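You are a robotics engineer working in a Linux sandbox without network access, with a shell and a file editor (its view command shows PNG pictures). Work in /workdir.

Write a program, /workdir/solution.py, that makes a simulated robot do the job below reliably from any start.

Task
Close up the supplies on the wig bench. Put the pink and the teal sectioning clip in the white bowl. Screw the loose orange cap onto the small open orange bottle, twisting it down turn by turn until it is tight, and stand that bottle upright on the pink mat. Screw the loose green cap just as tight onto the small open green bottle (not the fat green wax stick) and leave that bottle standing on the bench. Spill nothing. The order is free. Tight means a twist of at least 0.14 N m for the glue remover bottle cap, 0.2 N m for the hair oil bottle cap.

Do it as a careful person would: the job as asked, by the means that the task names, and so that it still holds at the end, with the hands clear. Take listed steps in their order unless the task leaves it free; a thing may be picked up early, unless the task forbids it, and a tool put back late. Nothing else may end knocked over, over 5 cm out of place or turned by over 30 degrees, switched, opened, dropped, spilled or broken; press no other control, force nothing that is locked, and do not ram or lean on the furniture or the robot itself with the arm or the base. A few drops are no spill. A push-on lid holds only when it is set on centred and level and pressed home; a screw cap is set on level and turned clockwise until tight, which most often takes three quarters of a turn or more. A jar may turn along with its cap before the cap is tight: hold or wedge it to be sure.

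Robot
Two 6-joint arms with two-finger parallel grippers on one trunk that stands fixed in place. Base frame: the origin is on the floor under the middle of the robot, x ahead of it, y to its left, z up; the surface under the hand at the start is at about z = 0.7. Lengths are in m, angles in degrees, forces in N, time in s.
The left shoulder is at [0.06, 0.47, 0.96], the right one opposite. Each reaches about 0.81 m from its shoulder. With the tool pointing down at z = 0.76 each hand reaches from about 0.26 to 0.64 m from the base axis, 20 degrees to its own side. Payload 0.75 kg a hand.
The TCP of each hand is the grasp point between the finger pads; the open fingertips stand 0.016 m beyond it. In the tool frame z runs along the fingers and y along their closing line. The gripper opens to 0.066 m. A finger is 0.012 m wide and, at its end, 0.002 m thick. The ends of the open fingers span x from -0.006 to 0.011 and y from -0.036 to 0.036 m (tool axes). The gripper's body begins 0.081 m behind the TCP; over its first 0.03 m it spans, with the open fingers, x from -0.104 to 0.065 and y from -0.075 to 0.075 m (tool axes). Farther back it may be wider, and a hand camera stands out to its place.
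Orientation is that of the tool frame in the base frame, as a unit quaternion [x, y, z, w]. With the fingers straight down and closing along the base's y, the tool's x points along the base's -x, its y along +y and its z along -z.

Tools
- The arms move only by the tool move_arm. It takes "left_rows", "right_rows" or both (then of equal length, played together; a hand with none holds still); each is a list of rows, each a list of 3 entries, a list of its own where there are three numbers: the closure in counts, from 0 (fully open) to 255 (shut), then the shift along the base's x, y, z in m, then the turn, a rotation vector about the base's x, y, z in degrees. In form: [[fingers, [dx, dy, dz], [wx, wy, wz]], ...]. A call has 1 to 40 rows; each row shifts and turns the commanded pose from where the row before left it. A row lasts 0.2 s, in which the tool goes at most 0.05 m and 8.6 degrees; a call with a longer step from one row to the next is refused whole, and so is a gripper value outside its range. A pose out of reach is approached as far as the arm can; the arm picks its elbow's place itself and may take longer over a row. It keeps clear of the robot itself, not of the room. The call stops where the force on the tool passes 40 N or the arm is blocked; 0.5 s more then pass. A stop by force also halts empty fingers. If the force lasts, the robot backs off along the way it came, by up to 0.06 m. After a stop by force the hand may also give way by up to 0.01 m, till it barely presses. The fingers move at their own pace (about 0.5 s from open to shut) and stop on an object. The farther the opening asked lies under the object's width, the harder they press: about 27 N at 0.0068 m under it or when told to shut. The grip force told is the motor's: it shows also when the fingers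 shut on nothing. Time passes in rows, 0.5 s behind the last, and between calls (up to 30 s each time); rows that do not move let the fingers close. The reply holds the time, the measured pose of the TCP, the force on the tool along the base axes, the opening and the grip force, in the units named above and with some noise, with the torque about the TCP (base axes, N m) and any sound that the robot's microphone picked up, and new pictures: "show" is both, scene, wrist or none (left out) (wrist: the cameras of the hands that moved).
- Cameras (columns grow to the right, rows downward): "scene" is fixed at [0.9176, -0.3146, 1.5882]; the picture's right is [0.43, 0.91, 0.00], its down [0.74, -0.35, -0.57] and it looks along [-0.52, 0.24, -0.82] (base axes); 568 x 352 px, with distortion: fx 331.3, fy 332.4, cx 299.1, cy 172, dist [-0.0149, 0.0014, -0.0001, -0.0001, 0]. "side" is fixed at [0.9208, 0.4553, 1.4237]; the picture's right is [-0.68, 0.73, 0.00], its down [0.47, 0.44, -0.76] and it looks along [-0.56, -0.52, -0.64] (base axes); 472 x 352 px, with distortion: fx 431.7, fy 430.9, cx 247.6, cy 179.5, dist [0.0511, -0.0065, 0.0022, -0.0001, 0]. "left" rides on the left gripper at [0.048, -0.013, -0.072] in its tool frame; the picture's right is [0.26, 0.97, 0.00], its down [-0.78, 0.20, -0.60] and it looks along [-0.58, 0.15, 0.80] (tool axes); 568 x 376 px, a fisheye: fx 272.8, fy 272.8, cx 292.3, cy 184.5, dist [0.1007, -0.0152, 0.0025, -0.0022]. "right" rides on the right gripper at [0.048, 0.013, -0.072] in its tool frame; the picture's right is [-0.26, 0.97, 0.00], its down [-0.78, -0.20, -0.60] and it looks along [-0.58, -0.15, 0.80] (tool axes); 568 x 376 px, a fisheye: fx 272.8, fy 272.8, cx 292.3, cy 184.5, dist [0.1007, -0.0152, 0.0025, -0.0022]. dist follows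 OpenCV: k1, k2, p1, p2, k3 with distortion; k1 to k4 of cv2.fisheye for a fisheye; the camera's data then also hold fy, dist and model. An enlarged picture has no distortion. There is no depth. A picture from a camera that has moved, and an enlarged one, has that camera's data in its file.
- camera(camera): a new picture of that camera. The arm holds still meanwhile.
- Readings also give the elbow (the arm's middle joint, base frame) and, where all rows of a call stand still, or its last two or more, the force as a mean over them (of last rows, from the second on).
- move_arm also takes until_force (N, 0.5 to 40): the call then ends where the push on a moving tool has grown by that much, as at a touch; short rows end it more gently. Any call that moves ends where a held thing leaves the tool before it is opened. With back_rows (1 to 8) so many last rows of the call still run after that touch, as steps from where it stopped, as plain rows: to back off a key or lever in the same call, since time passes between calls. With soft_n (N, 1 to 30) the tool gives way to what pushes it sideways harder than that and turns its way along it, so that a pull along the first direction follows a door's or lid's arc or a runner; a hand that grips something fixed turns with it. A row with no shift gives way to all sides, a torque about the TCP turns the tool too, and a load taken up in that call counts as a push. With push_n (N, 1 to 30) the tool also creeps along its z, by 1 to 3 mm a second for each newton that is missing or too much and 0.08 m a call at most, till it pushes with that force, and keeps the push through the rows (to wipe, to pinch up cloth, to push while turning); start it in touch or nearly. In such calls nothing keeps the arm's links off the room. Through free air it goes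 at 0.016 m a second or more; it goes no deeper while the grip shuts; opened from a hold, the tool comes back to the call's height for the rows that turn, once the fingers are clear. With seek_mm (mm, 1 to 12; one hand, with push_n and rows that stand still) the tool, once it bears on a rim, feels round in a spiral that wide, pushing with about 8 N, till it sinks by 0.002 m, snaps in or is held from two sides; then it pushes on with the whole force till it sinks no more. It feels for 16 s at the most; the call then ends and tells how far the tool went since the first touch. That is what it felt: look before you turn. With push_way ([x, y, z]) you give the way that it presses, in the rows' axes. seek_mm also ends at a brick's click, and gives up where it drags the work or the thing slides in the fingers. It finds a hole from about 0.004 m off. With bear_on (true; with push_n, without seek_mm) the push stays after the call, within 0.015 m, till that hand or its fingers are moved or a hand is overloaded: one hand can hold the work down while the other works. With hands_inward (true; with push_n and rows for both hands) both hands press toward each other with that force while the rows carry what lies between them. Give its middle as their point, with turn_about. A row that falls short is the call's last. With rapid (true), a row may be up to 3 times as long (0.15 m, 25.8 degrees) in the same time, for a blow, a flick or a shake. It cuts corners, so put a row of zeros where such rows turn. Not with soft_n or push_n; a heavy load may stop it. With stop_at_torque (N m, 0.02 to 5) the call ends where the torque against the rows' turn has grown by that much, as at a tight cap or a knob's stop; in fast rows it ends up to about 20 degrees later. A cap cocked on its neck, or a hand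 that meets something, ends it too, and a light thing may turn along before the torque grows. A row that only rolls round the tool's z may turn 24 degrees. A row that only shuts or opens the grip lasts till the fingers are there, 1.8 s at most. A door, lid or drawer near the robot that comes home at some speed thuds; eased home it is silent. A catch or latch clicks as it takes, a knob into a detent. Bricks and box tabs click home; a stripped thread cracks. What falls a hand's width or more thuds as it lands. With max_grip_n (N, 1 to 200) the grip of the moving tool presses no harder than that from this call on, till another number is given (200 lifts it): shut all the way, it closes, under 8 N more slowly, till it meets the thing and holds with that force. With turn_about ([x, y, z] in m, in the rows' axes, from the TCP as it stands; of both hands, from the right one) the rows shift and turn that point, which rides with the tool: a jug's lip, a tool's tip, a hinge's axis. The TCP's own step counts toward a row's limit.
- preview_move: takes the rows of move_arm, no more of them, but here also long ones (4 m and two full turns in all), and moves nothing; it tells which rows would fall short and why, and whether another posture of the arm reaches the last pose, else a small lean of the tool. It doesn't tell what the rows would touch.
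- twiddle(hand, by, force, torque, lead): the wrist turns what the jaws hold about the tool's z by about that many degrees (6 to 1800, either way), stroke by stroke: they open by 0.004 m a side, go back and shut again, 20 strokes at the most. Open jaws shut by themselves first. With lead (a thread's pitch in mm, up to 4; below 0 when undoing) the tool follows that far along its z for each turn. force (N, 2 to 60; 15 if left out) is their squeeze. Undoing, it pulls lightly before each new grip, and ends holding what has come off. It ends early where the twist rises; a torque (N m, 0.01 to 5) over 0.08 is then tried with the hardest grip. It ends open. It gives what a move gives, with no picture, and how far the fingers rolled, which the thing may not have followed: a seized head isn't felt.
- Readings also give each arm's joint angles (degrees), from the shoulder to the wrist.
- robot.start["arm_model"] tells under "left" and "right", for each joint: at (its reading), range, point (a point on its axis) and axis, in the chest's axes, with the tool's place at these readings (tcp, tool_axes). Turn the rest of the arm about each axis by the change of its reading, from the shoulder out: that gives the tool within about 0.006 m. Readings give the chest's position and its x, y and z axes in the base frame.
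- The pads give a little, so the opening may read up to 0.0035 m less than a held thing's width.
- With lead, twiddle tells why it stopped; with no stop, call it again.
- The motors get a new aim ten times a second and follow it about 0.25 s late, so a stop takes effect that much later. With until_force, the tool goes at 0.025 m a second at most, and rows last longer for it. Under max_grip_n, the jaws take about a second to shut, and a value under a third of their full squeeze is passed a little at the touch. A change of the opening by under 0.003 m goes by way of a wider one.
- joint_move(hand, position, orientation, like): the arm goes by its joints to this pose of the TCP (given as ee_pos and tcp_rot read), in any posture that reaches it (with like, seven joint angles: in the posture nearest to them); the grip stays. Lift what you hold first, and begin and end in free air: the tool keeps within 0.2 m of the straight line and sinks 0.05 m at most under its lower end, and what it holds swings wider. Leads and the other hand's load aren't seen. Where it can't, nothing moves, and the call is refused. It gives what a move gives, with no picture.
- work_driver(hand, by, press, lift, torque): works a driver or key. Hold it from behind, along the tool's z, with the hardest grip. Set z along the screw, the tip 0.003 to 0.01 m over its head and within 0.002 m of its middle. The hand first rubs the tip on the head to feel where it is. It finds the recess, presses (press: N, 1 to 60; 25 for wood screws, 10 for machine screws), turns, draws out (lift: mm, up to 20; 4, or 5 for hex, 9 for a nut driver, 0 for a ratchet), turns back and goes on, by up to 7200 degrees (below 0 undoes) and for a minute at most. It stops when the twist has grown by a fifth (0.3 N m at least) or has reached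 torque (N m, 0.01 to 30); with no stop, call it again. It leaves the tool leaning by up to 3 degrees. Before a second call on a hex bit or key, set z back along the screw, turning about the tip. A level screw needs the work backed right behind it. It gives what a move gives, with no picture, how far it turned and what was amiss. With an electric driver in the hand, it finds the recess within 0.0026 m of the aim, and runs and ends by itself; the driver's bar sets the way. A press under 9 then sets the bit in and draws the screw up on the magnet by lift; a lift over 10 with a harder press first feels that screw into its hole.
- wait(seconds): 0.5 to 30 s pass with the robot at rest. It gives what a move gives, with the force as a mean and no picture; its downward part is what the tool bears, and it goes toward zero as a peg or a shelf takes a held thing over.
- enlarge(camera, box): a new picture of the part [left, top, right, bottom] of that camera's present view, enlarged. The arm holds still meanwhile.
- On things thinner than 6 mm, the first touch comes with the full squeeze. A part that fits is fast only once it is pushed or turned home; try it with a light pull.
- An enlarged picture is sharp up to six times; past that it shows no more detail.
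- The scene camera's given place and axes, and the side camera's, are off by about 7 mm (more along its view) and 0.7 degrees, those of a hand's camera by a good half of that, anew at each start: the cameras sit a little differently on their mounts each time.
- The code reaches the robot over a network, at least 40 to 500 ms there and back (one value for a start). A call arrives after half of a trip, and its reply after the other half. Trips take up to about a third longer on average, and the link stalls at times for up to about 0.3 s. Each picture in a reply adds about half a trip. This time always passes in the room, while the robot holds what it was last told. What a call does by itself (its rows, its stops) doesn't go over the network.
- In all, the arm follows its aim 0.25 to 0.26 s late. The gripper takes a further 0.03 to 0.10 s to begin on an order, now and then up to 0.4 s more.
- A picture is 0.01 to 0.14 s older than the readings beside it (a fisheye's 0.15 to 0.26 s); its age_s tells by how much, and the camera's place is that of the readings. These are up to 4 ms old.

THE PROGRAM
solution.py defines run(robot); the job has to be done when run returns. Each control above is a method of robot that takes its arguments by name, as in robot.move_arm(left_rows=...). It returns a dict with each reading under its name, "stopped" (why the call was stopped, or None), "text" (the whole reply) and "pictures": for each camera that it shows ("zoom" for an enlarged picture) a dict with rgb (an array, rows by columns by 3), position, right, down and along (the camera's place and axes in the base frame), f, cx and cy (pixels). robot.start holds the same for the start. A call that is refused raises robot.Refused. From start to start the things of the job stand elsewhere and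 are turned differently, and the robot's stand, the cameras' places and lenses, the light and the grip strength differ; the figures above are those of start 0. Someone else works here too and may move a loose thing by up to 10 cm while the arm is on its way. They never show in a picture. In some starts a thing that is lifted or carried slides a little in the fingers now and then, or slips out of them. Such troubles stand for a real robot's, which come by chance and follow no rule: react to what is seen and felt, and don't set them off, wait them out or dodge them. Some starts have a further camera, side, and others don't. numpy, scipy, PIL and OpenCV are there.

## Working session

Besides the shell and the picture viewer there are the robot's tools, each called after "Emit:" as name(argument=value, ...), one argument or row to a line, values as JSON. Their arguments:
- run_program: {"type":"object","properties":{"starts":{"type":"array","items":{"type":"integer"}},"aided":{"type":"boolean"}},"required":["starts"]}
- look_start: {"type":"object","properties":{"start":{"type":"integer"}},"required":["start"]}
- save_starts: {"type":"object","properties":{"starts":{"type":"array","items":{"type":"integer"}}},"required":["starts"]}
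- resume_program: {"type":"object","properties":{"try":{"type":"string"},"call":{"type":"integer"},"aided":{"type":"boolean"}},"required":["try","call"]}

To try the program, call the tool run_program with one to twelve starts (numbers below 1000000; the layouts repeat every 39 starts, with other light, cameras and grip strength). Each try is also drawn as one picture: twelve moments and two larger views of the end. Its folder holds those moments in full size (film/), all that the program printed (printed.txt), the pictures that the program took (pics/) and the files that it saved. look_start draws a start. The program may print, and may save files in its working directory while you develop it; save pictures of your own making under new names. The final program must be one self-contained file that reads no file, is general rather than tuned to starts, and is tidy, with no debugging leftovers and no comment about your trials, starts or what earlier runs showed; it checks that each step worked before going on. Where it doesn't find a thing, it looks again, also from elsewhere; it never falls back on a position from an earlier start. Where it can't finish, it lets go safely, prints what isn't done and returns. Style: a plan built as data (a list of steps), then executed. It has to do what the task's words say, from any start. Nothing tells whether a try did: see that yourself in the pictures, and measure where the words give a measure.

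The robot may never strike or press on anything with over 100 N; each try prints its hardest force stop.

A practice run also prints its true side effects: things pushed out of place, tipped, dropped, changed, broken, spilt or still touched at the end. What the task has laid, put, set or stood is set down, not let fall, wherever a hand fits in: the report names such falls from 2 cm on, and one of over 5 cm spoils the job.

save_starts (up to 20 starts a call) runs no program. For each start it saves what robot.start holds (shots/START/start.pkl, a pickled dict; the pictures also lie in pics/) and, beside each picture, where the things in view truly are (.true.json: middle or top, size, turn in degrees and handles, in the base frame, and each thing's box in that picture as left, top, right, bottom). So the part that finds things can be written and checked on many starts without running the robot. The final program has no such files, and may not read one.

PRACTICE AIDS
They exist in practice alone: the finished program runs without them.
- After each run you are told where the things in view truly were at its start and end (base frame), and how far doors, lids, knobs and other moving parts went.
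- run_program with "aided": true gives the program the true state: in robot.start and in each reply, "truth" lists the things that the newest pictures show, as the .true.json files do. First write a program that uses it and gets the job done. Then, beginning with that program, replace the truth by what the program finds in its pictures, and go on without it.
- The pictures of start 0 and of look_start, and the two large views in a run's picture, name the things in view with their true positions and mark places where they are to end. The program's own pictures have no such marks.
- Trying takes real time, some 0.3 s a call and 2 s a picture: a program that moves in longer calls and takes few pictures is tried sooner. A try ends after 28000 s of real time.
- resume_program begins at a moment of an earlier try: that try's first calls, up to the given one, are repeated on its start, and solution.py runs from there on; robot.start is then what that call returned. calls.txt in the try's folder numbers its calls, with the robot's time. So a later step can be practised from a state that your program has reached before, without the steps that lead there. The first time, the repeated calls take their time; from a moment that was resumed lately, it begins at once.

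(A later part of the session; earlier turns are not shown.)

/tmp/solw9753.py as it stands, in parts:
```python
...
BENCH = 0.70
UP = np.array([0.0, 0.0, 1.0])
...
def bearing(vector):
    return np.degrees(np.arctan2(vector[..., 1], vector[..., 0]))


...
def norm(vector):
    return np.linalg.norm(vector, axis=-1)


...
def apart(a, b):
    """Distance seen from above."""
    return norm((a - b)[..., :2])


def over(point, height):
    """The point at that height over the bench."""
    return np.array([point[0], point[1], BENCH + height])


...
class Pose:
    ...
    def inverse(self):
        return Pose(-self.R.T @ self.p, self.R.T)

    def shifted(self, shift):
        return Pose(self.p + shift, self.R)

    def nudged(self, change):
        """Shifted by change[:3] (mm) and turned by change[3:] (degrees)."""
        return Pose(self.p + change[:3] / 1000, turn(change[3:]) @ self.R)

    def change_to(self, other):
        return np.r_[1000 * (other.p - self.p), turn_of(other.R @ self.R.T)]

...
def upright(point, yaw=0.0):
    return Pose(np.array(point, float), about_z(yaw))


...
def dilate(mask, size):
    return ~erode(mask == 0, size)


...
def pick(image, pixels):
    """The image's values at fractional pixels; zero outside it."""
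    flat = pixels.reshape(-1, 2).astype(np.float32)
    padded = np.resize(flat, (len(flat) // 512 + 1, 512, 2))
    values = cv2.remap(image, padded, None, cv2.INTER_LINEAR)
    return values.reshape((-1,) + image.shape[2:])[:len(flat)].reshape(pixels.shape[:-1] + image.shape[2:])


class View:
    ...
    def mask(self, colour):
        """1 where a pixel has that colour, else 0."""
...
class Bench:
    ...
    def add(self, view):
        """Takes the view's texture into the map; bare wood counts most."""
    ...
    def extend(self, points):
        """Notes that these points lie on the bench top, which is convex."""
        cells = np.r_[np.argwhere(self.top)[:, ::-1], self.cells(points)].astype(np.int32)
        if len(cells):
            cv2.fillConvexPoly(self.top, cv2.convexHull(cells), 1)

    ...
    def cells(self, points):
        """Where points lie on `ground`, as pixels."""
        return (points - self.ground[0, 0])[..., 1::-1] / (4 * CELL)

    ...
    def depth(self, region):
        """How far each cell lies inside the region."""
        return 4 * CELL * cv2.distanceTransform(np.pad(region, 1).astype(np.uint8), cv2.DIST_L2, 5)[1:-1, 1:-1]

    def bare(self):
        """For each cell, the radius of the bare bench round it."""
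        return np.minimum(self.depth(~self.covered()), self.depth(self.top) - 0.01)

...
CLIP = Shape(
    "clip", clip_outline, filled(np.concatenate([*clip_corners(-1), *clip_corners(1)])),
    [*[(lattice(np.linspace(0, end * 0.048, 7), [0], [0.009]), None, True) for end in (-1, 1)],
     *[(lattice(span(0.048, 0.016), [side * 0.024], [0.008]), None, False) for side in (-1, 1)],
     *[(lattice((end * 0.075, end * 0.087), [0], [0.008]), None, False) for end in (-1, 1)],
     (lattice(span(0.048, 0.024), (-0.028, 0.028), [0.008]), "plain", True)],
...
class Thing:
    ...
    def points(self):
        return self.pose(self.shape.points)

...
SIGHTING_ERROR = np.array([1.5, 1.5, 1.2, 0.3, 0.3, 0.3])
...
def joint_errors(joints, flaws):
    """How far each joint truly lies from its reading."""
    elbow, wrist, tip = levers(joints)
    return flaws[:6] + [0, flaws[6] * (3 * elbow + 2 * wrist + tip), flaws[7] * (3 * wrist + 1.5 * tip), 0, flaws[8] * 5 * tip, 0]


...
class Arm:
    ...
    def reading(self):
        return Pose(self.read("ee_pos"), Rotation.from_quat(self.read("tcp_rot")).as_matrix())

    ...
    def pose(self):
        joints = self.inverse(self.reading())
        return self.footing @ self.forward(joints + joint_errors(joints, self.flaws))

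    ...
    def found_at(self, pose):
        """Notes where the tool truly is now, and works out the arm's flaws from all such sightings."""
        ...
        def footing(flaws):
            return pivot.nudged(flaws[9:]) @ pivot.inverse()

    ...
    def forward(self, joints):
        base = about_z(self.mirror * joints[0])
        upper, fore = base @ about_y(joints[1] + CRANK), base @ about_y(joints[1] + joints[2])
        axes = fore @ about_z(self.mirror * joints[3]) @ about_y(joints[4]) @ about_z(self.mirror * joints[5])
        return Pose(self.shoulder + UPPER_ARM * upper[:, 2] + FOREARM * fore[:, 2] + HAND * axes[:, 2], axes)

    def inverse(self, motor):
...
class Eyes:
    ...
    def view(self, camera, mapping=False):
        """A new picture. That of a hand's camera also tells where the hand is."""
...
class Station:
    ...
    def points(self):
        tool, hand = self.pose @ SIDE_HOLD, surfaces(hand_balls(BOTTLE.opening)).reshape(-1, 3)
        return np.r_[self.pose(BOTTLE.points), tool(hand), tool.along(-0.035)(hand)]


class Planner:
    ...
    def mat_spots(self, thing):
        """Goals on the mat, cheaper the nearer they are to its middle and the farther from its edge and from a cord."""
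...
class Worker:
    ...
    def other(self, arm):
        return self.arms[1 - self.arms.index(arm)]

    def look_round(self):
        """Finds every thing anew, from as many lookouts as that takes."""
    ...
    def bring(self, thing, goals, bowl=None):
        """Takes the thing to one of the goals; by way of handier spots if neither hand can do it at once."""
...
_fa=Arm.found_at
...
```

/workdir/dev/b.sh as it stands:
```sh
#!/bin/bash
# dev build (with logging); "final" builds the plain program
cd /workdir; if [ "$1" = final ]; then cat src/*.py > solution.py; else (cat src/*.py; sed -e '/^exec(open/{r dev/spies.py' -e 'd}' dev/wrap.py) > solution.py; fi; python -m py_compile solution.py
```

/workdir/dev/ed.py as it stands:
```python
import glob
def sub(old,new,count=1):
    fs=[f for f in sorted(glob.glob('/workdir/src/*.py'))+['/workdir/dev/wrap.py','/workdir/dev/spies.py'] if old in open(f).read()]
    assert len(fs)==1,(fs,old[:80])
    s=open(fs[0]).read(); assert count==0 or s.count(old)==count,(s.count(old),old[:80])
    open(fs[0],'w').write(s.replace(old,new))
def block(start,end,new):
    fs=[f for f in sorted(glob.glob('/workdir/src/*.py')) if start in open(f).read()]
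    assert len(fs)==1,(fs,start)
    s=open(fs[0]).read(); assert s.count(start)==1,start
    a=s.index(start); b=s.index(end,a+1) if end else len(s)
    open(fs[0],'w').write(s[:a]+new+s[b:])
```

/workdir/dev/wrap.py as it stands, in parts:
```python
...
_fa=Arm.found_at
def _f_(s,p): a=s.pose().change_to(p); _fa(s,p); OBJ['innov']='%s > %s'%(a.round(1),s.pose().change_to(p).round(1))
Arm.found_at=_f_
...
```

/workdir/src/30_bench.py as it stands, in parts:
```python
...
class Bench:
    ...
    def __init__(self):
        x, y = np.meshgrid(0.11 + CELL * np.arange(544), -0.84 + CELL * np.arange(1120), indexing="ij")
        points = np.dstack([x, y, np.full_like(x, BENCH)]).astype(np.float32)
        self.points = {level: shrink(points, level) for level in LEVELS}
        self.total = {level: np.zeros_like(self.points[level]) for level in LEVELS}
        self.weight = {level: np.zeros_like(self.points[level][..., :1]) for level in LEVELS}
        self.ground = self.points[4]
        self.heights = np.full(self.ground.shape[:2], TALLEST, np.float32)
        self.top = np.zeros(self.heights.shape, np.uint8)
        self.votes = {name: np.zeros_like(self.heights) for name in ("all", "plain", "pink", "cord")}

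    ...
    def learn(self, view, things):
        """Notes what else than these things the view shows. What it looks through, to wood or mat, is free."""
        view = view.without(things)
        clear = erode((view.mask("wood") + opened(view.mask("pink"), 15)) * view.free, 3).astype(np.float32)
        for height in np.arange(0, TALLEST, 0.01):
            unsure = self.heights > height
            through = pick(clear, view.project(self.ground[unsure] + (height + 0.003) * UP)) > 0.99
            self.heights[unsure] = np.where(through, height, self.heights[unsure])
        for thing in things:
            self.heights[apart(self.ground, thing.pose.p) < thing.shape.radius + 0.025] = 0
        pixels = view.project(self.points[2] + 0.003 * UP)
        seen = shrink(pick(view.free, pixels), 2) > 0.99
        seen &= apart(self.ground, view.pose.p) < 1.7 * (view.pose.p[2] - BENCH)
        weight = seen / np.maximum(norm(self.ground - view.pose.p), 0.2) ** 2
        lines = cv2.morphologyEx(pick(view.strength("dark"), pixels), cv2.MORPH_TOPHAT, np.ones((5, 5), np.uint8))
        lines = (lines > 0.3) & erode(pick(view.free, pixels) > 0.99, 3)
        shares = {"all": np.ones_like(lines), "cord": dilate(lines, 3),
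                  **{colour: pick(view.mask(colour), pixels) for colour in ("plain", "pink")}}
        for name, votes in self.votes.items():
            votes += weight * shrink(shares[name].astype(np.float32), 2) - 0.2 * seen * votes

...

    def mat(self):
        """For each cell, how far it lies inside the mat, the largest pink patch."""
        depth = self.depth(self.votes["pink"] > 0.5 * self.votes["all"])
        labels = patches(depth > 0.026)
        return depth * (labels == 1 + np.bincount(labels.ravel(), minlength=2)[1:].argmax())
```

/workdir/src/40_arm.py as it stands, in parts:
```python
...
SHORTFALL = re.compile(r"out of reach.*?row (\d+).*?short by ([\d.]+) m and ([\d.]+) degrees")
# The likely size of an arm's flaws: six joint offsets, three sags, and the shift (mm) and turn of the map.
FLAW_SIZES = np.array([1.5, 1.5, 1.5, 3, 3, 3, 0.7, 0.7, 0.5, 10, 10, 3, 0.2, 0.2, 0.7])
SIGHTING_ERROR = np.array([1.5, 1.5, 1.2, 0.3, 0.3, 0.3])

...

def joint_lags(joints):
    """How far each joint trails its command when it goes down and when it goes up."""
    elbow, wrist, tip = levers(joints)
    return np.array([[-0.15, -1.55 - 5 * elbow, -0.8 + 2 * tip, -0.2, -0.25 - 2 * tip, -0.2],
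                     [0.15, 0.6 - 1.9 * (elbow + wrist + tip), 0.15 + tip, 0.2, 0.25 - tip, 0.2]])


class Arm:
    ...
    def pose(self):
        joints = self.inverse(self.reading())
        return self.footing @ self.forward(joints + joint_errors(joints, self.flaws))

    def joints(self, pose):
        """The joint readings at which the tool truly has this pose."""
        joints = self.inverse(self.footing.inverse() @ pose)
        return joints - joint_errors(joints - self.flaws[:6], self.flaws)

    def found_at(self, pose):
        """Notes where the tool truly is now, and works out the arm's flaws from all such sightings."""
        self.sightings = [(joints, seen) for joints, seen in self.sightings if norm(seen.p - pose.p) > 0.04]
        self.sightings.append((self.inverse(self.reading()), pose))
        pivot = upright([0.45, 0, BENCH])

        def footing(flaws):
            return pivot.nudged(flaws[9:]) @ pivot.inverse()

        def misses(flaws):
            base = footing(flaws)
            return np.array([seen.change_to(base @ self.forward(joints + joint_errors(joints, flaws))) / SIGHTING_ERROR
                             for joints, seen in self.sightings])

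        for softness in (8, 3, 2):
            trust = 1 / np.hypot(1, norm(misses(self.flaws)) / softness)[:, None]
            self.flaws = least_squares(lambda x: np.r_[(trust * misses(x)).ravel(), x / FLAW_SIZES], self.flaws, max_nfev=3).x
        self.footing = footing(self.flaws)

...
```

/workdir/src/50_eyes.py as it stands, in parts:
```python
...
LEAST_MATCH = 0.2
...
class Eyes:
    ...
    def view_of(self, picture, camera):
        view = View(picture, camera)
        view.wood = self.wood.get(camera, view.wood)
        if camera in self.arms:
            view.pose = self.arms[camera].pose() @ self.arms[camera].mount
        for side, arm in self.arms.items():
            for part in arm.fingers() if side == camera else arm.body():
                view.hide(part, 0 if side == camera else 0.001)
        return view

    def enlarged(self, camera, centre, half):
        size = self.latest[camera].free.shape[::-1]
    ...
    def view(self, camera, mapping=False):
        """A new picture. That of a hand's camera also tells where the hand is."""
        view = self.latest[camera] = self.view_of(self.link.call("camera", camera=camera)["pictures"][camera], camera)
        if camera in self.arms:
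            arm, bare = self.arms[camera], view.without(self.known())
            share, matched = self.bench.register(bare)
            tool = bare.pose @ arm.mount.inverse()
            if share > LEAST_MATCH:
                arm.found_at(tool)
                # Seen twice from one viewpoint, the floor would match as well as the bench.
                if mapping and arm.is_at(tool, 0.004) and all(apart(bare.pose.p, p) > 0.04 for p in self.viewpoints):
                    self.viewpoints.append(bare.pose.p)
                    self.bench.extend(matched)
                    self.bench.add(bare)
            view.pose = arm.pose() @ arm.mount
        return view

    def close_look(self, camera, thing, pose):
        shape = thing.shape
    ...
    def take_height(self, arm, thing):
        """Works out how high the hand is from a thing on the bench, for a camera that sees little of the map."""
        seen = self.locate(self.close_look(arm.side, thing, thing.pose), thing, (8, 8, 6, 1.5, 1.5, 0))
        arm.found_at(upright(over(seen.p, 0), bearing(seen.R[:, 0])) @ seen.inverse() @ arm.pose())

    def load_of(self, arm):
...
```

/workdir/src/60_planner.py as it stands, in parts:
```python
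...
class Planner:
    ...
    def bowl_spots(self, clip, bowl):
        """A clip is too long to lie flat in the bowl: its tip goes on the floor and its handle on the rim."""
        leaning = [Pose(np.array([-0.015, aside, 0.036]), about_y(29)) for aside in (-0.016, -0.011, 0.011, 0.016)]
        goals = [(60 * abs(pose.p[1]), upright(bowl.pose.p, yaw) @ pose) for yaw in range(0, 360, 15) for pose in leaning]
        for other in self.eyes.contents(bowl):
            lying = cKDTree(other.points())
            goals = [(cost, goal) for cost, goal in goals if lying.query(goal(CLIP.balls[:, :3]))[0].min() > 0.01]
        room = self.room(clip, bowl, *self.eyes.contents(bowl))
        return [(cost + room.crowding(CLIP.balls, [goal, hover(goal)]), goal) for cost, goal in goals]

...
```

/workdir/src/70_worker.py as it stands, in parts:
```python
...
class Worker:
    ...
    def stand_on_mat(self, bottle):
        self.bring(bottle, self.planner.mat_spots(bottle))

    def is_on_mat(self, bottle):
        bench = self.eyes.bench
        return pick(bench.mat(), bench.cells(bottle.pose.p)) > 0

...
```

```bash
cd /workdir && cat > /tmp/e4.py <<'E'
import sys; sys.path.insert(0,'/workdir/dev')
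from ed import *
sub('''# The likely size of an arm's flaws: six joint offsets, three sags, and the shift (mm) and turn of the map.
FLAW_SIZES = np.array([1.5, 1.5, 1.5, 3, 3, 3, 0.7, 0.7, 0.5, 10, 10, 3, 0.2, 0.2, 0.7])
''','''# The likely size of an arm's flaws: six joint offsets, three sags, and the map's shift (mm), turn and stretch (%).
FLAW_SIZES = np.array([1.5, 1.5, 1.5, 3, 3, 3, 0.7, 0.7, 0.5, 15, 15, 2, 0.3, 0.3, 0.7, 1.4])
MAP_MIDDLE = upright([0.45, 0, BENCH])
''')
sub('''def joint_lags(joints):''','''def footing(flaws):
    """The robot's base frame on the bench map."""
    return MAP_MIDDLE.nudged(flaws[9:15]) @ MAP_MIDDLE.inverse()


def stretch(point, flaws):
    """How far the error in the map's scale shifts a point."""
    return flaws[15] / 100 * (point - MAP_MIDDLE.p)


def joint_lags(joints):''')
sub('''        return self.footing @ self.forward(joints + joint_errors(joints, self.flaws))
''','''        pose = self.footing @ self.forward(joints + joint_errors(joints, self.flaws))
        return pose.shifted(stretch(over(pose.p, 0), self.flaws))
''')
sub('''        joints = self.inverse(self.footing.inverse() @ pose)
''','''        joints = self.inverse(self.footing.inverse() @ pose.shifted(-stretch(over(pose.p, 0), self.flaws)))
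''')
block('''    def found_at(self, pose):''','''        for softness in (8, 3, 2):''','''    def found_at(self, pose, anchor):
        """Notes where the tool is now, as told from that point of the map, and works out the flaws from all sightings."""
        self.sightings = [sighting for sighting in self.sightings if norm(sighting[0].p - pose.p) > 0.04]
        self.sightings.append((pose, anchor, self.inverse(self.reading())))

        def misses(flaws):
            base = footing(flaws)
            return np.array([
                seen.shifted(-stretch(point, flaws)).change_to(base @ self.forward(joints + joint_errors(joints, flaws)))
                for seen, point, joints in self.sightings]) / SIGHTING_ERROR

''')
sub('''                arm.found_at(tool)
''','''                arm.found_at(tool, bare.pose.p)
''')
sub('''        arm.found_at(upright(over(seen.p, 0), bearing(seen.R[:, 0])) @ seen.inverse() @ arm.pose())
''','''        standing = upright(over(seen.p, 0), bearing(seen.R[:, 0]))
        arm.found_at(standing @ seen.inverse() @ arm.pose(), standing.p)
''')
sub('''def _f_(s,p): a=s.pose().change_to(p); _fa(s,p); OBJ['innov']='%s > %s'%(a.round(1),s.pose().change_to(p).round(1))''',
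'''def _f_(s,p,q):
    e=lambda: s.pose().shifted(stretch(q,s.flaws)*UP).change_to(p).round(1)
    a=e(); _fa(s,p,q); OBJ['innov']='%s > %s s%.1f'%(a,e(),s.flaws[15])''')
# mat
sub('''for name in ("all", "plain", "pink", "cord")}''','''for name in ("all", "plain", "mat", "cord")}''')
sub('''        shares = {"all": np.ones_like(lines), "cord": dilate(lines, 3),
                  **{colour: pick(view.mask(colour), pixels) for colour in ("plain", "pink")}}''',
'''        shares = {"all": np.ones_like(lines), "cord": dilate(lines, 3), "plain": pick(view.mask("plain"), pixels),
                  "mat": pick(view.mask("pink"), pixels) - 0.5}''')
sub('''self.depth(self.votes["pink"] > 0.5 * self.votes["all"])''','''self.depth(self.votes["mat"] > 0)''')
sub('''    def mat(self):''','''    def doubt_mat(self):
        """Lets the next pictures outweigh what is known of the mat."""
        self.votes["mat"] *= 0.05

    def mat(self):''')
sub('''        self.bring(bottle, self.planner.mat_spots(bottle))
''','''        self.bring(bottle, self.planner.mat_spots(bottle))
        self.eyes.bench.doubt_mat()
        self.look_round()
''')
sub('''        return pick(bench.mat(), bench.cells(bottle.pose.p)) > 0''','''        return np.any(apart(bench.ground[bench.mat() > 0], bottle.pose.p) < 0.011)''')
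sub('''            lying = cKDTree(other.points())
            goals = [(cost, goal) for cost, goal in goals if lying.query(goal(CLIP.balls[:, :3]))[0].min() > 0.01]
''','''            offsets = [goal(CLIP.balls[:, None, :3]) - other.points() for _, goal in goals]
            goals = [(cost + 80 * max(0.012 - norm(offset[..., :2]).min(), 0), goal)
                     for (cost, goal), offset in zip(goals, offsets) if norm(offset).min() > 0.01]
''')
E
python /tmp/e4.py; grep -n "is_at(tool" src/*; dev/b.sh
```

```text
src/50_eyes.py:72:                if mapping and arm.is_at(tool, 0.004) and all(apart(bare.pose.p, p) > 0.04 for p in self.viewpoints):
```

```bash
cd /workdir && cat > /tmp/e5.py <<'E'
import sys; sys.path.insert(0,'/workdir/dev')
from ed import *
block('''            tool = bare.pose @ arm.mount.inverse()''','''        return view

    def close_look''','''            if share > LEAST_MATCH:
                arm.found_at(bare.pose @ arm.mount.inverse(), bare.pose.p)
            lens = arm.pose() @ arm.mount
            view.pose = lens.shifted(stretch(lens.p, arm.flaws) * UP)
            sure = share > LEAST_MATCH and norm(view.pose.change_to(bare.pose)) < 5
            # Seen twice from one viewpoint, the floor would match as well as the bench.
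            if mapping and sure and all(apart(lens.p, point) > 0.04 for point in self.viewpoints):
                self.viewpoints.append(lens.p)
                self.bench.extend(matched)
                self.bench.add(bare)
''')
E
python /tmp/e5.py; dev/b.sh; sed -n 60,82p src/50_eyes.py
```

```text
        return [thing for thing in self.things if base and thing.base is base]

    def view(self, camera, mapping=False):
        """A new picture. That of a hand's camera also tells where the hand is."""
        view = self.latest[camera] = self.view_of(self.link.call("camera", camera=camera)["pictures"][camera], camera)
        if camera in self.arms:
            arm, bare = self.arms[camera], view.without(self.known())
            share, matched = self.bench.register(bare)
            if share > LEAST_MATCH:
                arm.found_at(bare.pose @ arm.mount.inverse(), bare.pose.p)
            lens = arm.pose() @ arm.mount
            view.pose = lens.shifted(stretch(lens.p, arm.flaws) * UP)
            sure = share > LEAST_MATCH and norm(view.pose.change_to(bare.pose)) < 5
            # Seen twice from one viewpoint, the floor would match as well as the bench.
            if mapping and sure and all(apart(lens.p, point) > 0.04 for point in self.viewpoints):
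                self.viewpoints.append(lens.p)
                self.bench.extend(matched)
                self.bench.add(bare)
        return view

    def close_look(self, camera, thing, pose):
        shape = thing.shape
        view = self.zoom(camera, pose.along(shape.height / 2).p, max(shape.radius, shape.height / 2) + 0.02)
```

Emit:
run_program(
  starts=[175,151,156,157,158,160],
)

```text
start 175: the program ran to its end; ended at 736 s after 645 calls; force stops 0; side effects: none; picture: runs/034_start175/film.png
truly, at the start (base frame, m): sectioning clip middle [0.449, 0.137, 0.705], turned -93.0 degrees; tint bowl middle [0.312, 0.049, 0.729], turned -19.0 degrees; sectioning clip middle [0.287, -0.183, 0.705], turned 119.0 degrees; glue remover bottle middle [0.503, 0.189, 0.746], turned 17.0 degrees; heat mat top [0.63, -0.12, 0.703], turned 82.0 degrees; hair oil bottle middle [0.46, 0.048, 0.746], turned -173.0 degrees; teal clip jaw middle [0.287, -0.184, 0.712], turned to -0.0 degrees (shut 0.0, open 28.0); pink clip jaw middle [0.449, 0.138, 0.712], turned to -0.0 degrees (shut 0.0, open 28.0); hot comb cord middle [0.438, -0.251, 0.716]; black clip jaw middle [0.518, 0.36, 0.712], turned to -0.0 degrees (shut 0.0, open 28.0); sectioning clip middle [0.519, 0.36, 0.705], turned -1.0 degrees; wax stick cap middle [0.66, 0.33, 0.806], turned -78.0 degrees; glue remover bottle cap middle [0.59, 0.18, 0.708], turned -90.0 degrees; hot comb dial middle [0.5, -0.325, 0.732], turned to 0.0 degrees (shut 0.0, open 240.0); hair oil bottle cap middle [0.58, 0.1, 0.708], turned -90.0 degrees; electric hot comb middle [0.507, -0.343, 0.716], turned -90.0 degrees
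truly, at the end (base frame, m): sectioning clip middle [0.33, 0.058, 0.734], turned -94.0 degrees; tint bowl middle [0.317, 0.051, 0.729], turned -22.0 degrees; sectioning clip middle [0.305, 0.06, 0.734], turned -95.0 degrees; glue remover bottle middle [0.61, -0.163, 0.749], turned -77.0 degrees; heat mat top [0.63, -0.12, 0.703], turned 82.0 degrees; hair oil bottle middle [0.464, 0.05, 0.746], turned -173.0 degrees; hot comb dial middle [0.5, -0.325, 0.732], turned to 0.0 degrees (shut 0.0, open 240.0); electric hot comb middle [0.507, -0.343, 0.716], turned -90.0 degrees; hot comb cord middle [0.438, -0.251, 0.716]; black clip jaw middle [0.518, 0.36, 0.712], turned to -0.0 degrees (shut 0.0, open 28.0); wax stick cap middle [0.66, 0.33, 0.806], turned -78.0 degrees; sectioning clip middle [0.519, 0.36, 0.705], turned -1.0 degrees; green hair wax stick middle [0.66, 0.33, 0.758], turned -78.0 degrees; glue remover bottle cap middle [0.61, -0.163, 0.791], turned -84.0 degrees; hair oil bottle cap middle [0.464, 0.05, 0.789], turned 11.0 degrees; tint brush middle [0.483, 0.575, 0.703], turned -87.0 degrees
truly, parts that move: teal clip jaw turns from 0 (shut) to 28 (open) degrees: -0 at the start, -0 to -0 on the way, -0 at the end; pink clip jaw turns from 0 (shut) to 28 (open) degrees: -0 at the start, -0 to 0.2 on the way, -0 at the end; black clip jaw turns from 0 (shut) to 28 (open) degrees: -0 at the start, -0 to -0 on the way, -0 at the end; hot comb dial turns from 0 (shut) to 240 (open) degrees: 0 at the start, 0 to 0 on the way, 0 at the end; green wax stick twist base turns from 0 (shut) to 540 (open) degrees: -0 at the start, -0 to -0 on the way, -0 at the end; dryer switch slides from 0 (shut) to 12 (open) mm: 0 at the start, 0 to 0 on the way, 0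 at the end; tweezers arm turns from 0 (shut) to 6 (open) degrees: -0 at the start, -0 to -0 on the way, -0 at the end
Trying to screw the orange cap tight: the orange cap does not show where it should be.
Done: put the pink clip in the bowl.
Done: put the teal clip in the bowl.
Done: screw the orange cap tight.
Done: stand the orange bottle on the mat.
Done: screw the green cap tight.
Done: leave the green bottle standing near its place.
Twist measured on the orange cap: 0.22 N m.
Twist measured on the green cap: 0.28 N m.

start 151: the program ran to its end; ended at 672 s after 585 calls; force stops 0; side effects: none; picture: runs/034_start151/film.png
truly, at the start (base frame, m): sectioning clip middle [0.312, 0.276, 0.705], turned 26.0 degrees; tint bowl middle [0.312, 0.066, 0.729], turned -7.0 degrees; sectioning clip middle [0.276, -0.076, 0.705], turned -71.0 degrees; glue remover bottle middle [0.522, 0.169, 0.746], turned 6.0 degrees; heat mat top [0.63, -0.12, 0.703], turned 82.0 degrees; hair oil bottle middle [0.453, 0.033, 0.746], turned 170.0 degrees; teal clip jaw middle [0.276, -0.075, 0.712], turned to -0.0 degrees (shut 0.0, open 28.0); pink clip jaw middle [0.312, 0.276, 0.712], turned to -0.0 degrees (shut 0.0, open 28.0); hot comb cord middle [0.483, -0.223, 0.716]; black clip jaw middle [0.518, 0.36, 0.712], turned to -0.0 degrees (shut 0.0, open 28.0); wax stick cap middle [0.66, 0.33, 0.806], turned -78.0 degrees; sectioning clip middle [0.519, 0.36, 0.705], turned -1.0 degrees; hot comb dial middle [0.503, -0.325, 0.732], turned to 0.0 degrees (shut 0.0, open 240.0); hair oil bottle cap middle [0.58, 0.1, 0.708], turned -90.0 degrees; silicone heat mat middle [0.63, -0.12, 0.701], turned 82.0 degrees; glue remover bottle cap middle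 [0.59, 0.18, 0.708], turned -90.0 degrees
truly, at the end (base frame, m): sectioning clip middle [0.317, 0.088, 0.735], turned -45.0 degrees; tint bowl middle [0.313, 0.069, 0.729], turned -11.0 degrees; sectioning clip middle [0.304, 0.07, 0.733], turned -48.0 degrees; glue remover bottle middle [0.607, -0.162, 0.749], turned -71.0 degrees; heat mat top [0.63, -0.12, 0.703], turned 82.0 degrees; hair oil bottle middle [0.455, 0.043, 0.746], turned 174.0 degrees; hot comb dial middle [0.503, -0.325, 0.732], turned to 0.0 degrees (shut 0.0, open 240.0); electric hot comb middle [0.509, -0.343, 0.716], turned -89.0 degrees; black clip jaw middle [0.518, 0.36, 0.712], turned to -0.0 degrees (shut 0.0, open 28.0); hot comb cord middle [0.483, -0.223, 0.716]; sectioning clip middle [0.519, 0.36, 0.705], turned -1.0 degrees; wax stick cap middle [0.66, 0.33, 0.806], turned -78.0 degrees; glue remover bottle cap middle [0.607, -0.162, 0.791], turned -111.0 degrees; tint brush middle [0.483, 0.575, 0.703], turned -87.0 degrees; green hair wax stick middle [0.66, 0.33, 0.758], turned -78.0 degrees; pink clip jaw middle [0.319, 0.085, 0.741], turned to -0.0 degrees (shut 0.0, open 28.0)
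truly, parts that move: teal clip jaw turns from 0 (shut) to 28 (open) degrees: -0 at the start, -0 to -0 on the way, -0 at the end; pink clip jaw turns from 0 (shut) to 28 (open) degrees: -0 at the start, -0 to -0 on the way, -0 at the end; black clip jaw turns from 0 (shut) to 28 (open) degrees: -0 at the start, -0 to -0 on the way, -0 at the end; hot comb dial turns from 0 (shut) to 240 (open) degrees: 0 at the start, 0 to 0 on the way, 0 at the end; green wax stick twist base turns from 0 (shut) to 540 (open) degrees: -0 at the start, -0 to -0 on the way, -0 at the end; dryer switch slides from 0 (shut) to 12 (open) mm: 0 at the start, 0 to 0 on the way, 0 at the end; tweezers arm turns from 0 (shut) to 6 (open) degrees: -0 at the start, -0 to -0 on the way, -0 at the end
Done: put the pink clip in the bowl.
Done: put the teal clip in the bowl.
Done: screw the orange cap tight.
Done: stand the orange bottle on the mat.
Done: screw the green cap tight.
Done: leave the green bottle standing near its place.
Twist measured on the orange cap: 0.25 N m.
Twist measured on the green cap: 0.35 N m.

start 156: the program ran to its end; ended at 838 s after 629 calls; force stops 0; side effects: none; picture: runs/034_start156/film.png
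truly, at the start (base frame, m): sectioning clip middle [0.275, 0.185, 0.705], turned 26.0 degrees; tint bowl middle [0.267, -0.042, 0.729], turned -1.0 degrees; sectioning clip middle [0.384, -0.232, 0.705], turned 88.0 degrees; glue remover bottle middle [0.525, 0.075, 0.746], turned 12.0 degrees; heat mat top [0.63, -0.17, 0.703], turned 82.0 degrees; hair oil bottle middle [0.445, 0.014, 0.746], turned 90.0 degrees; teal clip jaw middle [0.384, -0.233, 0.712], turned to -0.0 degrees (shut 0.0, open 28.0); hot comb cord middle [0.47, -0.325, 0.717]; hot comb dial middle [0.501, -0.375, 0.732], turned to 0.0 degrees (shut 0.0, open 240.0); pink clip jaw middle [0.275, 0.185, 0.712], turned to -0.0 degrees (shut 0.0, open 28.0); electric hot comb middle [0.507, -0.393, 0.716], turned -90.0 degrees; silicone heat mat middle [0.63, -0.17, 0.701], turned 82.0 degrees; hair oil bottle cap middle [0.58, 0.05, 0.708], turned -90.0 degrees
truly, at the end (base frame, m): sectioning clip middle [0.266, -0.059, 0.734], turned 30.0 degrees; tint bowl middle [0.267, -0.045, 0.729], turned 0.0 degrees; sectioning clip middle [0.257, -0.041, 0.733], turned 33.0 degrees; glue remover bottle middle [0.634, -0.163, 0.749], turned -20.0 degrees; heat mat top [0.63, -0.17, 0.703], turned 82.0 degrees; hair oil bottle middle [0.462, 0.045, 0.746], turned 81.0 degrees; hot comb dial middle [0.501, -0.375, 0.732], turned to 0.0 degrees (shut 0.0, open 240.0); hot comb cord middle [0.47, -0.325, 0.717]; electric hot comb middle [0.507, -0.393, 0.716], turned -90.0 degrees; black clip jaw middle [0.519, 0.309, 0.712], turned to -0.0 degrees (shut 0.0, open 28.0); sectioning clip middle [0.519, 0.309, 0.705], turned -1.0 degrees; tint brush middle [0.483, 0.525, 0.703], turned -87.0 degrees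; wax stick cap middle [0.66, 0.28, 0.806], turned -78.0 degrees; glue remover bottle cap middle [0.634, -0.163, 0.791], turned -50.0 degrees; green hair wax stick middle [0.66, 0.28, 0.758], turned -78.0 degrees; hair oil bottle cap middle [0.462, 0.045, 0.789], turned 14.0 degrees
truly, parts that move: teal clip jaw turns from 0 (shut) to 28 (open) degrees: -0 at the start, -0 to -0 on the way, -0 at the end; hot comb dial turns from 0 (shut) to 240 (open) degrees: 0 at the start, 0 to 0 on the way, 0 at the end; pink clip jaw turns from 0 (shut) to 28 (open) degrees: -0 at the start, -0 to -0 on the way, -0 at the end; black clip jaw turns from 0 (shut) to 28 (open) degrees: -0 at the start, -0 to -0 on the way, -0 at the end; dryer switch slides from 0 (shut) to 12 (open) mm: 0 at the start, 0 to 0 on the way, 0 at the end; green wax stick twist base turns from 0 (shut) to 540 (open) degrees: -0 at the start, -0 to -0 on the way, -0 at the end; tweezers arm turns from 0 (shut) to 6 (open) degrees: -0 at the start, -0 to -0 on the way, -0 at the end
Done: put the pink clip in the bowl.
Done: put the teal clip in the bowl.
Done: screw the orange cap tight.
Done: stand the orange bottle on the mat.
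Done: screw the green cap tight.
Done: leave the green bottle standing near its place.
Twist measured on the orange cap: 0.25 N m.
Twist measured on the green cap: 0.30 N m.

start 157: the program ran to its end; ended at 715 s after 590 calls; force stops 0; side effects: none; picture: runs/034_start157/film.png
truly, at the start (base frame, m): sectioning clip middle [0.306, 0.273, 0.705], turned 122.0 degrees; tint bowl middle [0.256, -0.091, 0.729], turned -90.0 degrees; sectioning clip middle [0.299, -0.214, 0.705], turned 14.0 degrees; glue remover bottle middle [0.488, 0.221, 0.746], turned -58.0 degrees; heat mat top [0.63, -0.12, 0.703], turned 82.0 degrees; hair oil bottle middle [0.513, 0.068, 0.746], turned -57.0 degrees; pink clip jaw middle [0.306, 0.273, 0.712], turned to -0.0 degrees (shut 0.0, open 28.0); teal clip jaw middle [0.299, -0.214, 0.712], turned to -0.0 degrees (shut 0.0, open 28.0); hot comb cord middle [0.437, -0.262, 0.721]; glue remover bottle cap middle [0.59, 0.18, 0.708], turned -90.0 degrees; black clip jaw middle [0.519, 0.359, 0.712], turned to -0.0 degrees (shut 0.0, open 28.0); wax stick cap middle [0.66, 0.33, 0.806], turned -78.0 degrees; hair oil bottle cap middle [0.58, 0.1, 0.708], turned -90.0 degrees; sectioning clip middle [0.519, 0.359, 0.705], turned -1.0 degrees; hot comb dial middle [0.501, -0.325, 0.732], turned to 0.0 degrees (shut 0.0, open 240.0); electric hot comb middle [0.507, -0.343, 0.717], turned -90.0 degrees
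truly, at the end (base frame, m): sectioning clip middle [0.253, -0.074, 0.734], turned -148.0 degrees; tint bowl middle [0.253, -0.087, 0.729], turned -91.0 degrees; sectioning clip middle [0.25, -0.099, 0.734], turned 25.0 degrees; glue remover bottle middle [0.618, -0.132, 0.749], turned -98.0 degrees; heat mat top [0.63, -0.12, 0.703], turned 82.0 degrees; hair oil bottle middle [0.463, 0.07, 0.746], turned -66.0 degrees; hot comb dial middle [0.501, -0.325, 0.732], turned to 0.0 degrees (shut 0.0, open 240.0); hot comb cord middle [0.437, -0.262, 0.721]; electric hot comb middle [0.507, -0.343, 0.717], turned -90.0 degrees; black clip jaw middle [0.519, 0.359, 0.712], turned to -0.0 degrees (shut 0.0, open 28.0); sectioning clip middle [0.519, 0.359, 0.705], turned -1.0 degrees; wax stick cap middle [0.66, 0.33, 0.806], turned -78.0 degrees; hair oil bottle cap middle [0.463, 0.07, 0.789], turned 24.0 degrees; tint brush middle [0.483, 0.575, 0.703], turned -87.0 degrees; teal clip jaw middle [0.252, -0.098, 0.74], turned to -0.0 degrees (shut 0.0, open 28.0); green hair wax stick middle [0.66, 0.33, 0.758], turned -78.0 degrees
truly, parts that move: pink clip jaw turns from 0 (shut) to 28 (open) degrees: -0 at the start, -0 to -0 on the way, -0 at the end; teal clip jaw turns from 0 (shut) to 28 (open) degrees: -0 at the start, -0 to -0 on the way, -0 at the end; black clip jaw turns from 0 (shut) to 28 (open) degrees: -0 at the start, -0 to -0 on the way, -0 at the end; hot comb dial turns from 0 (shut) to 240 (open) degrees: 0 at the start, 0 to 0 on the way, 0 at the end; dryer switch slides from 0 (shut) to 12 (open) mm: 0 at the start, 0 to 0 on the way, 0 at the end; green wax stick twist base turns from 0 (shut) to 540 (open) degrees: -0 at the start, -0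 to -0 on the way, -0 at the end; tweezers arm turns from 0 (shut) to 6 (open) degrees: -0 at the start, -0 to -0 on the way, -0 at the end
Done: put the pink clip in the bowl.
Done: put the teal clip in the bowl.
Done: screw the orange cap tight.
Done: stand the orange bottle on the mat.
Done: screw the green cap tight.
Done: leave the green bottle standing near its place.
Twist measured on the orange cap: 0.22 N m.
Twist measured on the green cap: 0.27 N m.

start 158: the program ran to its end; ended at 851 s after 679 calls; force stops 0; side effects: none; picture: runs/034_start158/film.png
truly, at the start (base frame, m): sectioning clip middle [0.384, 0.215, 0.705], turned -50.0 degrees; tint bowl middle [0.244, 0.124, 0.729], turned -156.0 degrees; sectioning clip middle [0.293, -0.016, 0.705], turned -178.0 degrees; glue remover bottle middle [0.485, 0.276, 0.746], turned 176.0 degrees; heat mat top [0.58, -0.12, 0.703], turned 82.0 degrees; hair oil bottle middle [0.403, 0.053, 0.746], turned -3.0 degrees; teal clip jaw middle [0.294, -0.016, 0.712], turned to -0.0 degrees (shut 0.0, open 28.0); wax stick cap middle [0.61, 0.33, 0.806], turned -78.0 degrees; hot comb cord middle [0.435, -0.221, 0.718]; green hair wax stick middle [0.61, 0.33, 0.758], turned -78.0 degrees; black clip jaw middle [0.468, 0.36, 0.712], turned to -0.0 degrees (shut 0.0, open 28.0); sectioning clip middle [0.469, 0.36, 0.705], turned -1.0 degrees; pink clip jaw middle [0.384, 0.215, 0.712], turned to -0.0 degrees (shut 0.0, open 28.0); hair oil bottle cap middle [0.53, 0.1, 0.708], turned -90.0 degrees; lace glue bottle cap middle [0.65, 0.5, 0.788], turned -95.0 degrees; silicone heat mat middle [0.58, -0.12, 0.701], turned 82.0 degrees
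truly, at the end (base frame, m): sectioning clip middle [0.244, 0.138, 0.734], turned -28.0 degrees; tint bowl middle [0.244, 0.123, 0.729], turned -157.0 degrees; sectioning clip middle [0.263, 0.117, 0.735], turned -136.0 degrees; glue remover bottle middle [0.579, -0.132, 0.749], turned 104.0 degrees; heat mat top [0.58, -0.12, 0.703], turned 82.0 degrees; hair oil bottle middle [0.406, 0.053, 0.746], turned -3.0 degrees; hot comb dial middle [0.453, -0.325, 0.732], turned to 0.0 degrees (shut 0.0, open 240.0); wax stick cap middle [0.61, 0.33, 0.806], turned -78.0 degrees; electric hot comb middle [0.459, -0.343, 0.716], turned -89.0 degrees; black clip jaw middle [0.468, 0.36, 0.712], turned to -0.0 degrees (shut 0.0, open 28.0); sectioning clip middle [0.469, 0.36, 0.705], turned -1.0 degrees; hot comb cord middle [0.432, -0.222, 0.717]; green hair wax stick middle [0.61, 0.33, 0.758], turned -78.0 degrees; hair oil bottle cap middle [0.406, 0.053, 0.789], turned -22.0 degrees; pink clip jaw middle [0.245, 0.135, 0.74], turned to -0.0 degrees (shut 0.0, open 28.0); hot comb plug middle [0.5, -0.6, 0.742], turned -90.0 degrees
truly, parts that move: teal clip jaw turns from 0 (shut) to 28 (open) degrees: -0 at the start, -0 to -0 on the way, -0 at the end; black clip jaw turns from 0 (shut) to 28 (open) degrees: -0 at the start, -0 to -0 on the way, -0 at the end; pink clip jaw turns from 0 (shut) to 28 (open) degrees: -0 at the start, -0 to -0 on the way, -0 at the end; hot comb dial turns from 0 (shut) to 240 (open) degrees: 0 at the start, 0 to 0 on the way, 0 at the end; green wax stick twist base turns from 0 (shut) to 540 (open) degrees: -0 at the start, -0 to -0 on the way, -0 at the end; dryer switch slides from 0 (shut) to 12 (open) mm: 0 at the start, 0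 to 0 on the way, 0 at the end; tweezers arm turns from 0 (shut) to 6 (open) degrees: -0 at the start, -0 to -0 on the way, -0 at the end
Done: put the pink clip in the bowl.
Done: put the teal clip in the bowl.
Done: screw the orange cap tight.
Done: stand the orange bottle on the mat.
Done: screw the green cap tight.
Done: leave the green bottle standing near its place.
Twist measured on the orange cap: 0.22 N m.
Twist measured on the green cap: 0.31 N m.

start 160: the program ran to its end; ended at 685 s after 636 calls; force stops 0; side effects: none; picture: runs/034_start160/film.png
truly, at the start (base frame, m): sectioning clip middle [0.317, -0.091, 0.705], turned -108.0 degrees; tint bowl middle [0.3, -0.337, 0.729], turned -16.0 degrees; sectioning clip middle [0.295, -0.479, 0.705], turned 9.0 degrees; glue remover bottle middle [0.55, -0.229, 0.746], turned 180.0 degrees; heat mat top [0.68, -0.47, 0.703], turned 82.0 degrees; hair oil bottle middle [0.548, -0.351, 0.747], turned -56.0 degrees; pink clip jaw middle [0.317, -0.09, 0.712], turned to -0.0 degrees (shut 0.0, open 28.0); teal clip jaw middle [0.294, -0.479, 0.712], turned to -0.0 degrees (shut 0.0, open 28.0); black clip jaw middle [0.568, 0.01, 0.712], turned to -0.0 degrees (shut 0.0, open 28.0); sectioning clip middle [0.569, 0.01, 0.705], turned -1.0 degrees; tint brush middle [0.533, 0.225, 0.703], turned -87.0 degrees; wax stick cap middle [0.71, -0.02, 0.806], turned -78.0 degrees
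truly, at the end (base frame, m): sectioning clip middle [0.308, -0.334, 0.733], turned -114.0 degrees; tint bowl middle [0.299, -0.338, 0.729], turned -16.0 degrees; sectioning clip middle [0.289, -0.34, 0.734], turned 62.0 degrees; glue remover bottle middle [0.685, -0.417, 0.749], turned 166.0 degrees; heat mat top [0.68, -0.47, 0.703], turned 82.0 degrees; hair oil bottle middle [0.567, -0.334, 0.746], turned -58.0 degrees; pink clip jaw middle [0.306, -0.336, 0.739], turned to -0.0 degrees (shut 0.0, open 28.0); teal clip jaw middle [0.291, -0.339, 0.74], turned to -0.0 degrees (shut 0.0, open 28.0); hair oil bottle cap middle [0.567, -0.334, 0.789], turned 18.0 degrees; glue remover bottle cap middle [0.685, -0.417, 0.791], turned -37.0 degrees; tint brush middle [0.533, 0.225, 0.703], turned -87.0 degrees; lid middle [0.7, 0.47, 0.828], turned -90.0 degrees; sponge middle [0.615, 0.25, 0.716]; hot comb cord middle [0.531, -0.577, 0.716]; clay mask jar middle [0.7, 0.47, 0.805], turned -90.0 degrees; kitchen scale tare button middle [0.514, 0.695, 0.799], slid to -0.0 (shut 0.0, open 0.002)
truly, parts that move: pink clip jaw turns from 0 (shut) to 28 (open) degrees: -0 at the start, -0 to -0 on the way, -0 at the end; teal clip jaw turns from 0 (shut) to 28 (open) degrees: -0 at the start, -0 to -0 on the way, -0 at the end; black clip jaw turns from 0 (shut) to 28 (open) degrees: -0 at the start, -0 to -0 on the way, -0 at the end; kitchen scale tare button slides from 0 (shut) to 2 (open) mm: -0 at the start, -0 to -0 on the way, -0 at the end; green wax stick twist base turns from 0 (shut) to 540 (open) degrees: -0 at the start, -0 to -0 on the way, -0 at the end; hot comb dial turns from 0 (shut) to 240 (open) degrees: 0 at the start, 0 to 0 on the way, 0 at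 the end; tweezers arm turns from 0 (shut) to 6 (open) degrees: -0 at the start, -0 to -0 on the way, -0 at the end
Done: put the pink clip in the bowl.
Done: put the teal clip in the bowl.
Done: screw the orange cap tight.
Done: stand the orange bottle on the mat.
Done: screw the green cap tight.
Done: leave the green bottle standing near its place.
Twist measured on the orange cap: 0.28 N m.
Twist measured on the green cap: 0.27 N m.
```

```bash
cd /workdir && ls && cat dev/b.sh && grep -B12 -A6 XX runs/034_start175/trace.txt | cut -c1-260 | head -80
```

```text
__pycache__
cache
dev
exp
pics
runs
shots
solution.py
src
start0
view
#!/bin/bash
# dev build (with logging); "final" builds the plain program
cd /workdir; if [ "$1" = final ]; then cat src/*.py > solution.py; else (cat src/*.py; sed -e '/^exec(open/{r dev/spies.py' -e 'd}' dev/wrap.py) > solution.py; fi; python -m py_compile solution.py
292    grip 0 -> None left w0.0222 f30.9 
311    twists [8, 8, 5, 5, 5, 7, 8, 4, 9, 9, 6, 5, 11, 10, 9, 3, 8, 4] w 0.0222 []
313    grip 0.044 -> None left w0.0442 f0.0 
315    settle (0.2582 -0.0485 0.8045 y108 l-0) -> None left e[-0.2 -0.8 -1.1] 0.2 
316    fit (0.2583 -0.0495 0.7858 y96 t0) [6] -> [(0.2584 -0.0441 0.7850 y96 t0) 0.785] left orange cap  
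318    settle (0.2583 -0.0431 0.8030 y108 l-0) -> None left e[ 0.1 -0.  -1.5] 0.2 
319    fit (0.2584 -0.0441 0.7858 y96 t0) [6] -> [(0.2592 -0.0449 0.7857 y96 t0) 0.737] left orange cap  
320    grip 0 -> None left w0.022 f30.7 
329    twists [14, 5, 13, 10, 13, 21, 23, 37] w 0.022 []
331    grip 0.044 -> None left w0.044 f0.1 
335    fit (0.2628 -0.0431 0.7022 y95 t0) [6] -> [(0.2632 -0.0445 0.7046 y95 t0) 0.991] right orange bottle  
335    fit (0.2628 -0.0443 0.7856 y95 t0) [6] -> [(0.2626 -0.0439 0.7781 y95 t2) 0.433] right orange cap  
335    XX cap_over right orange cap the orange cap does not show where it should be
335  > start_over
336   grip 0.064 -> None left w0.064 f0.0 
337   grip 0.066 -> None left w0.064 f0.1 
337   route left (0.3701 0.3571 1.0200 y-20 l-10) -> [(0.2608 -0.0440 0.8580 y61 l-0) (0.3155 0.1566 0.9390 y14 l-5) (0.3701 0.3571 1.0200 y-20 l-10) (0.3701 0.3571 1.0200 y-20 l-10)]  
340   > let_stand right
342    grip 0.06 -> None right w0.06 f0.1 
```

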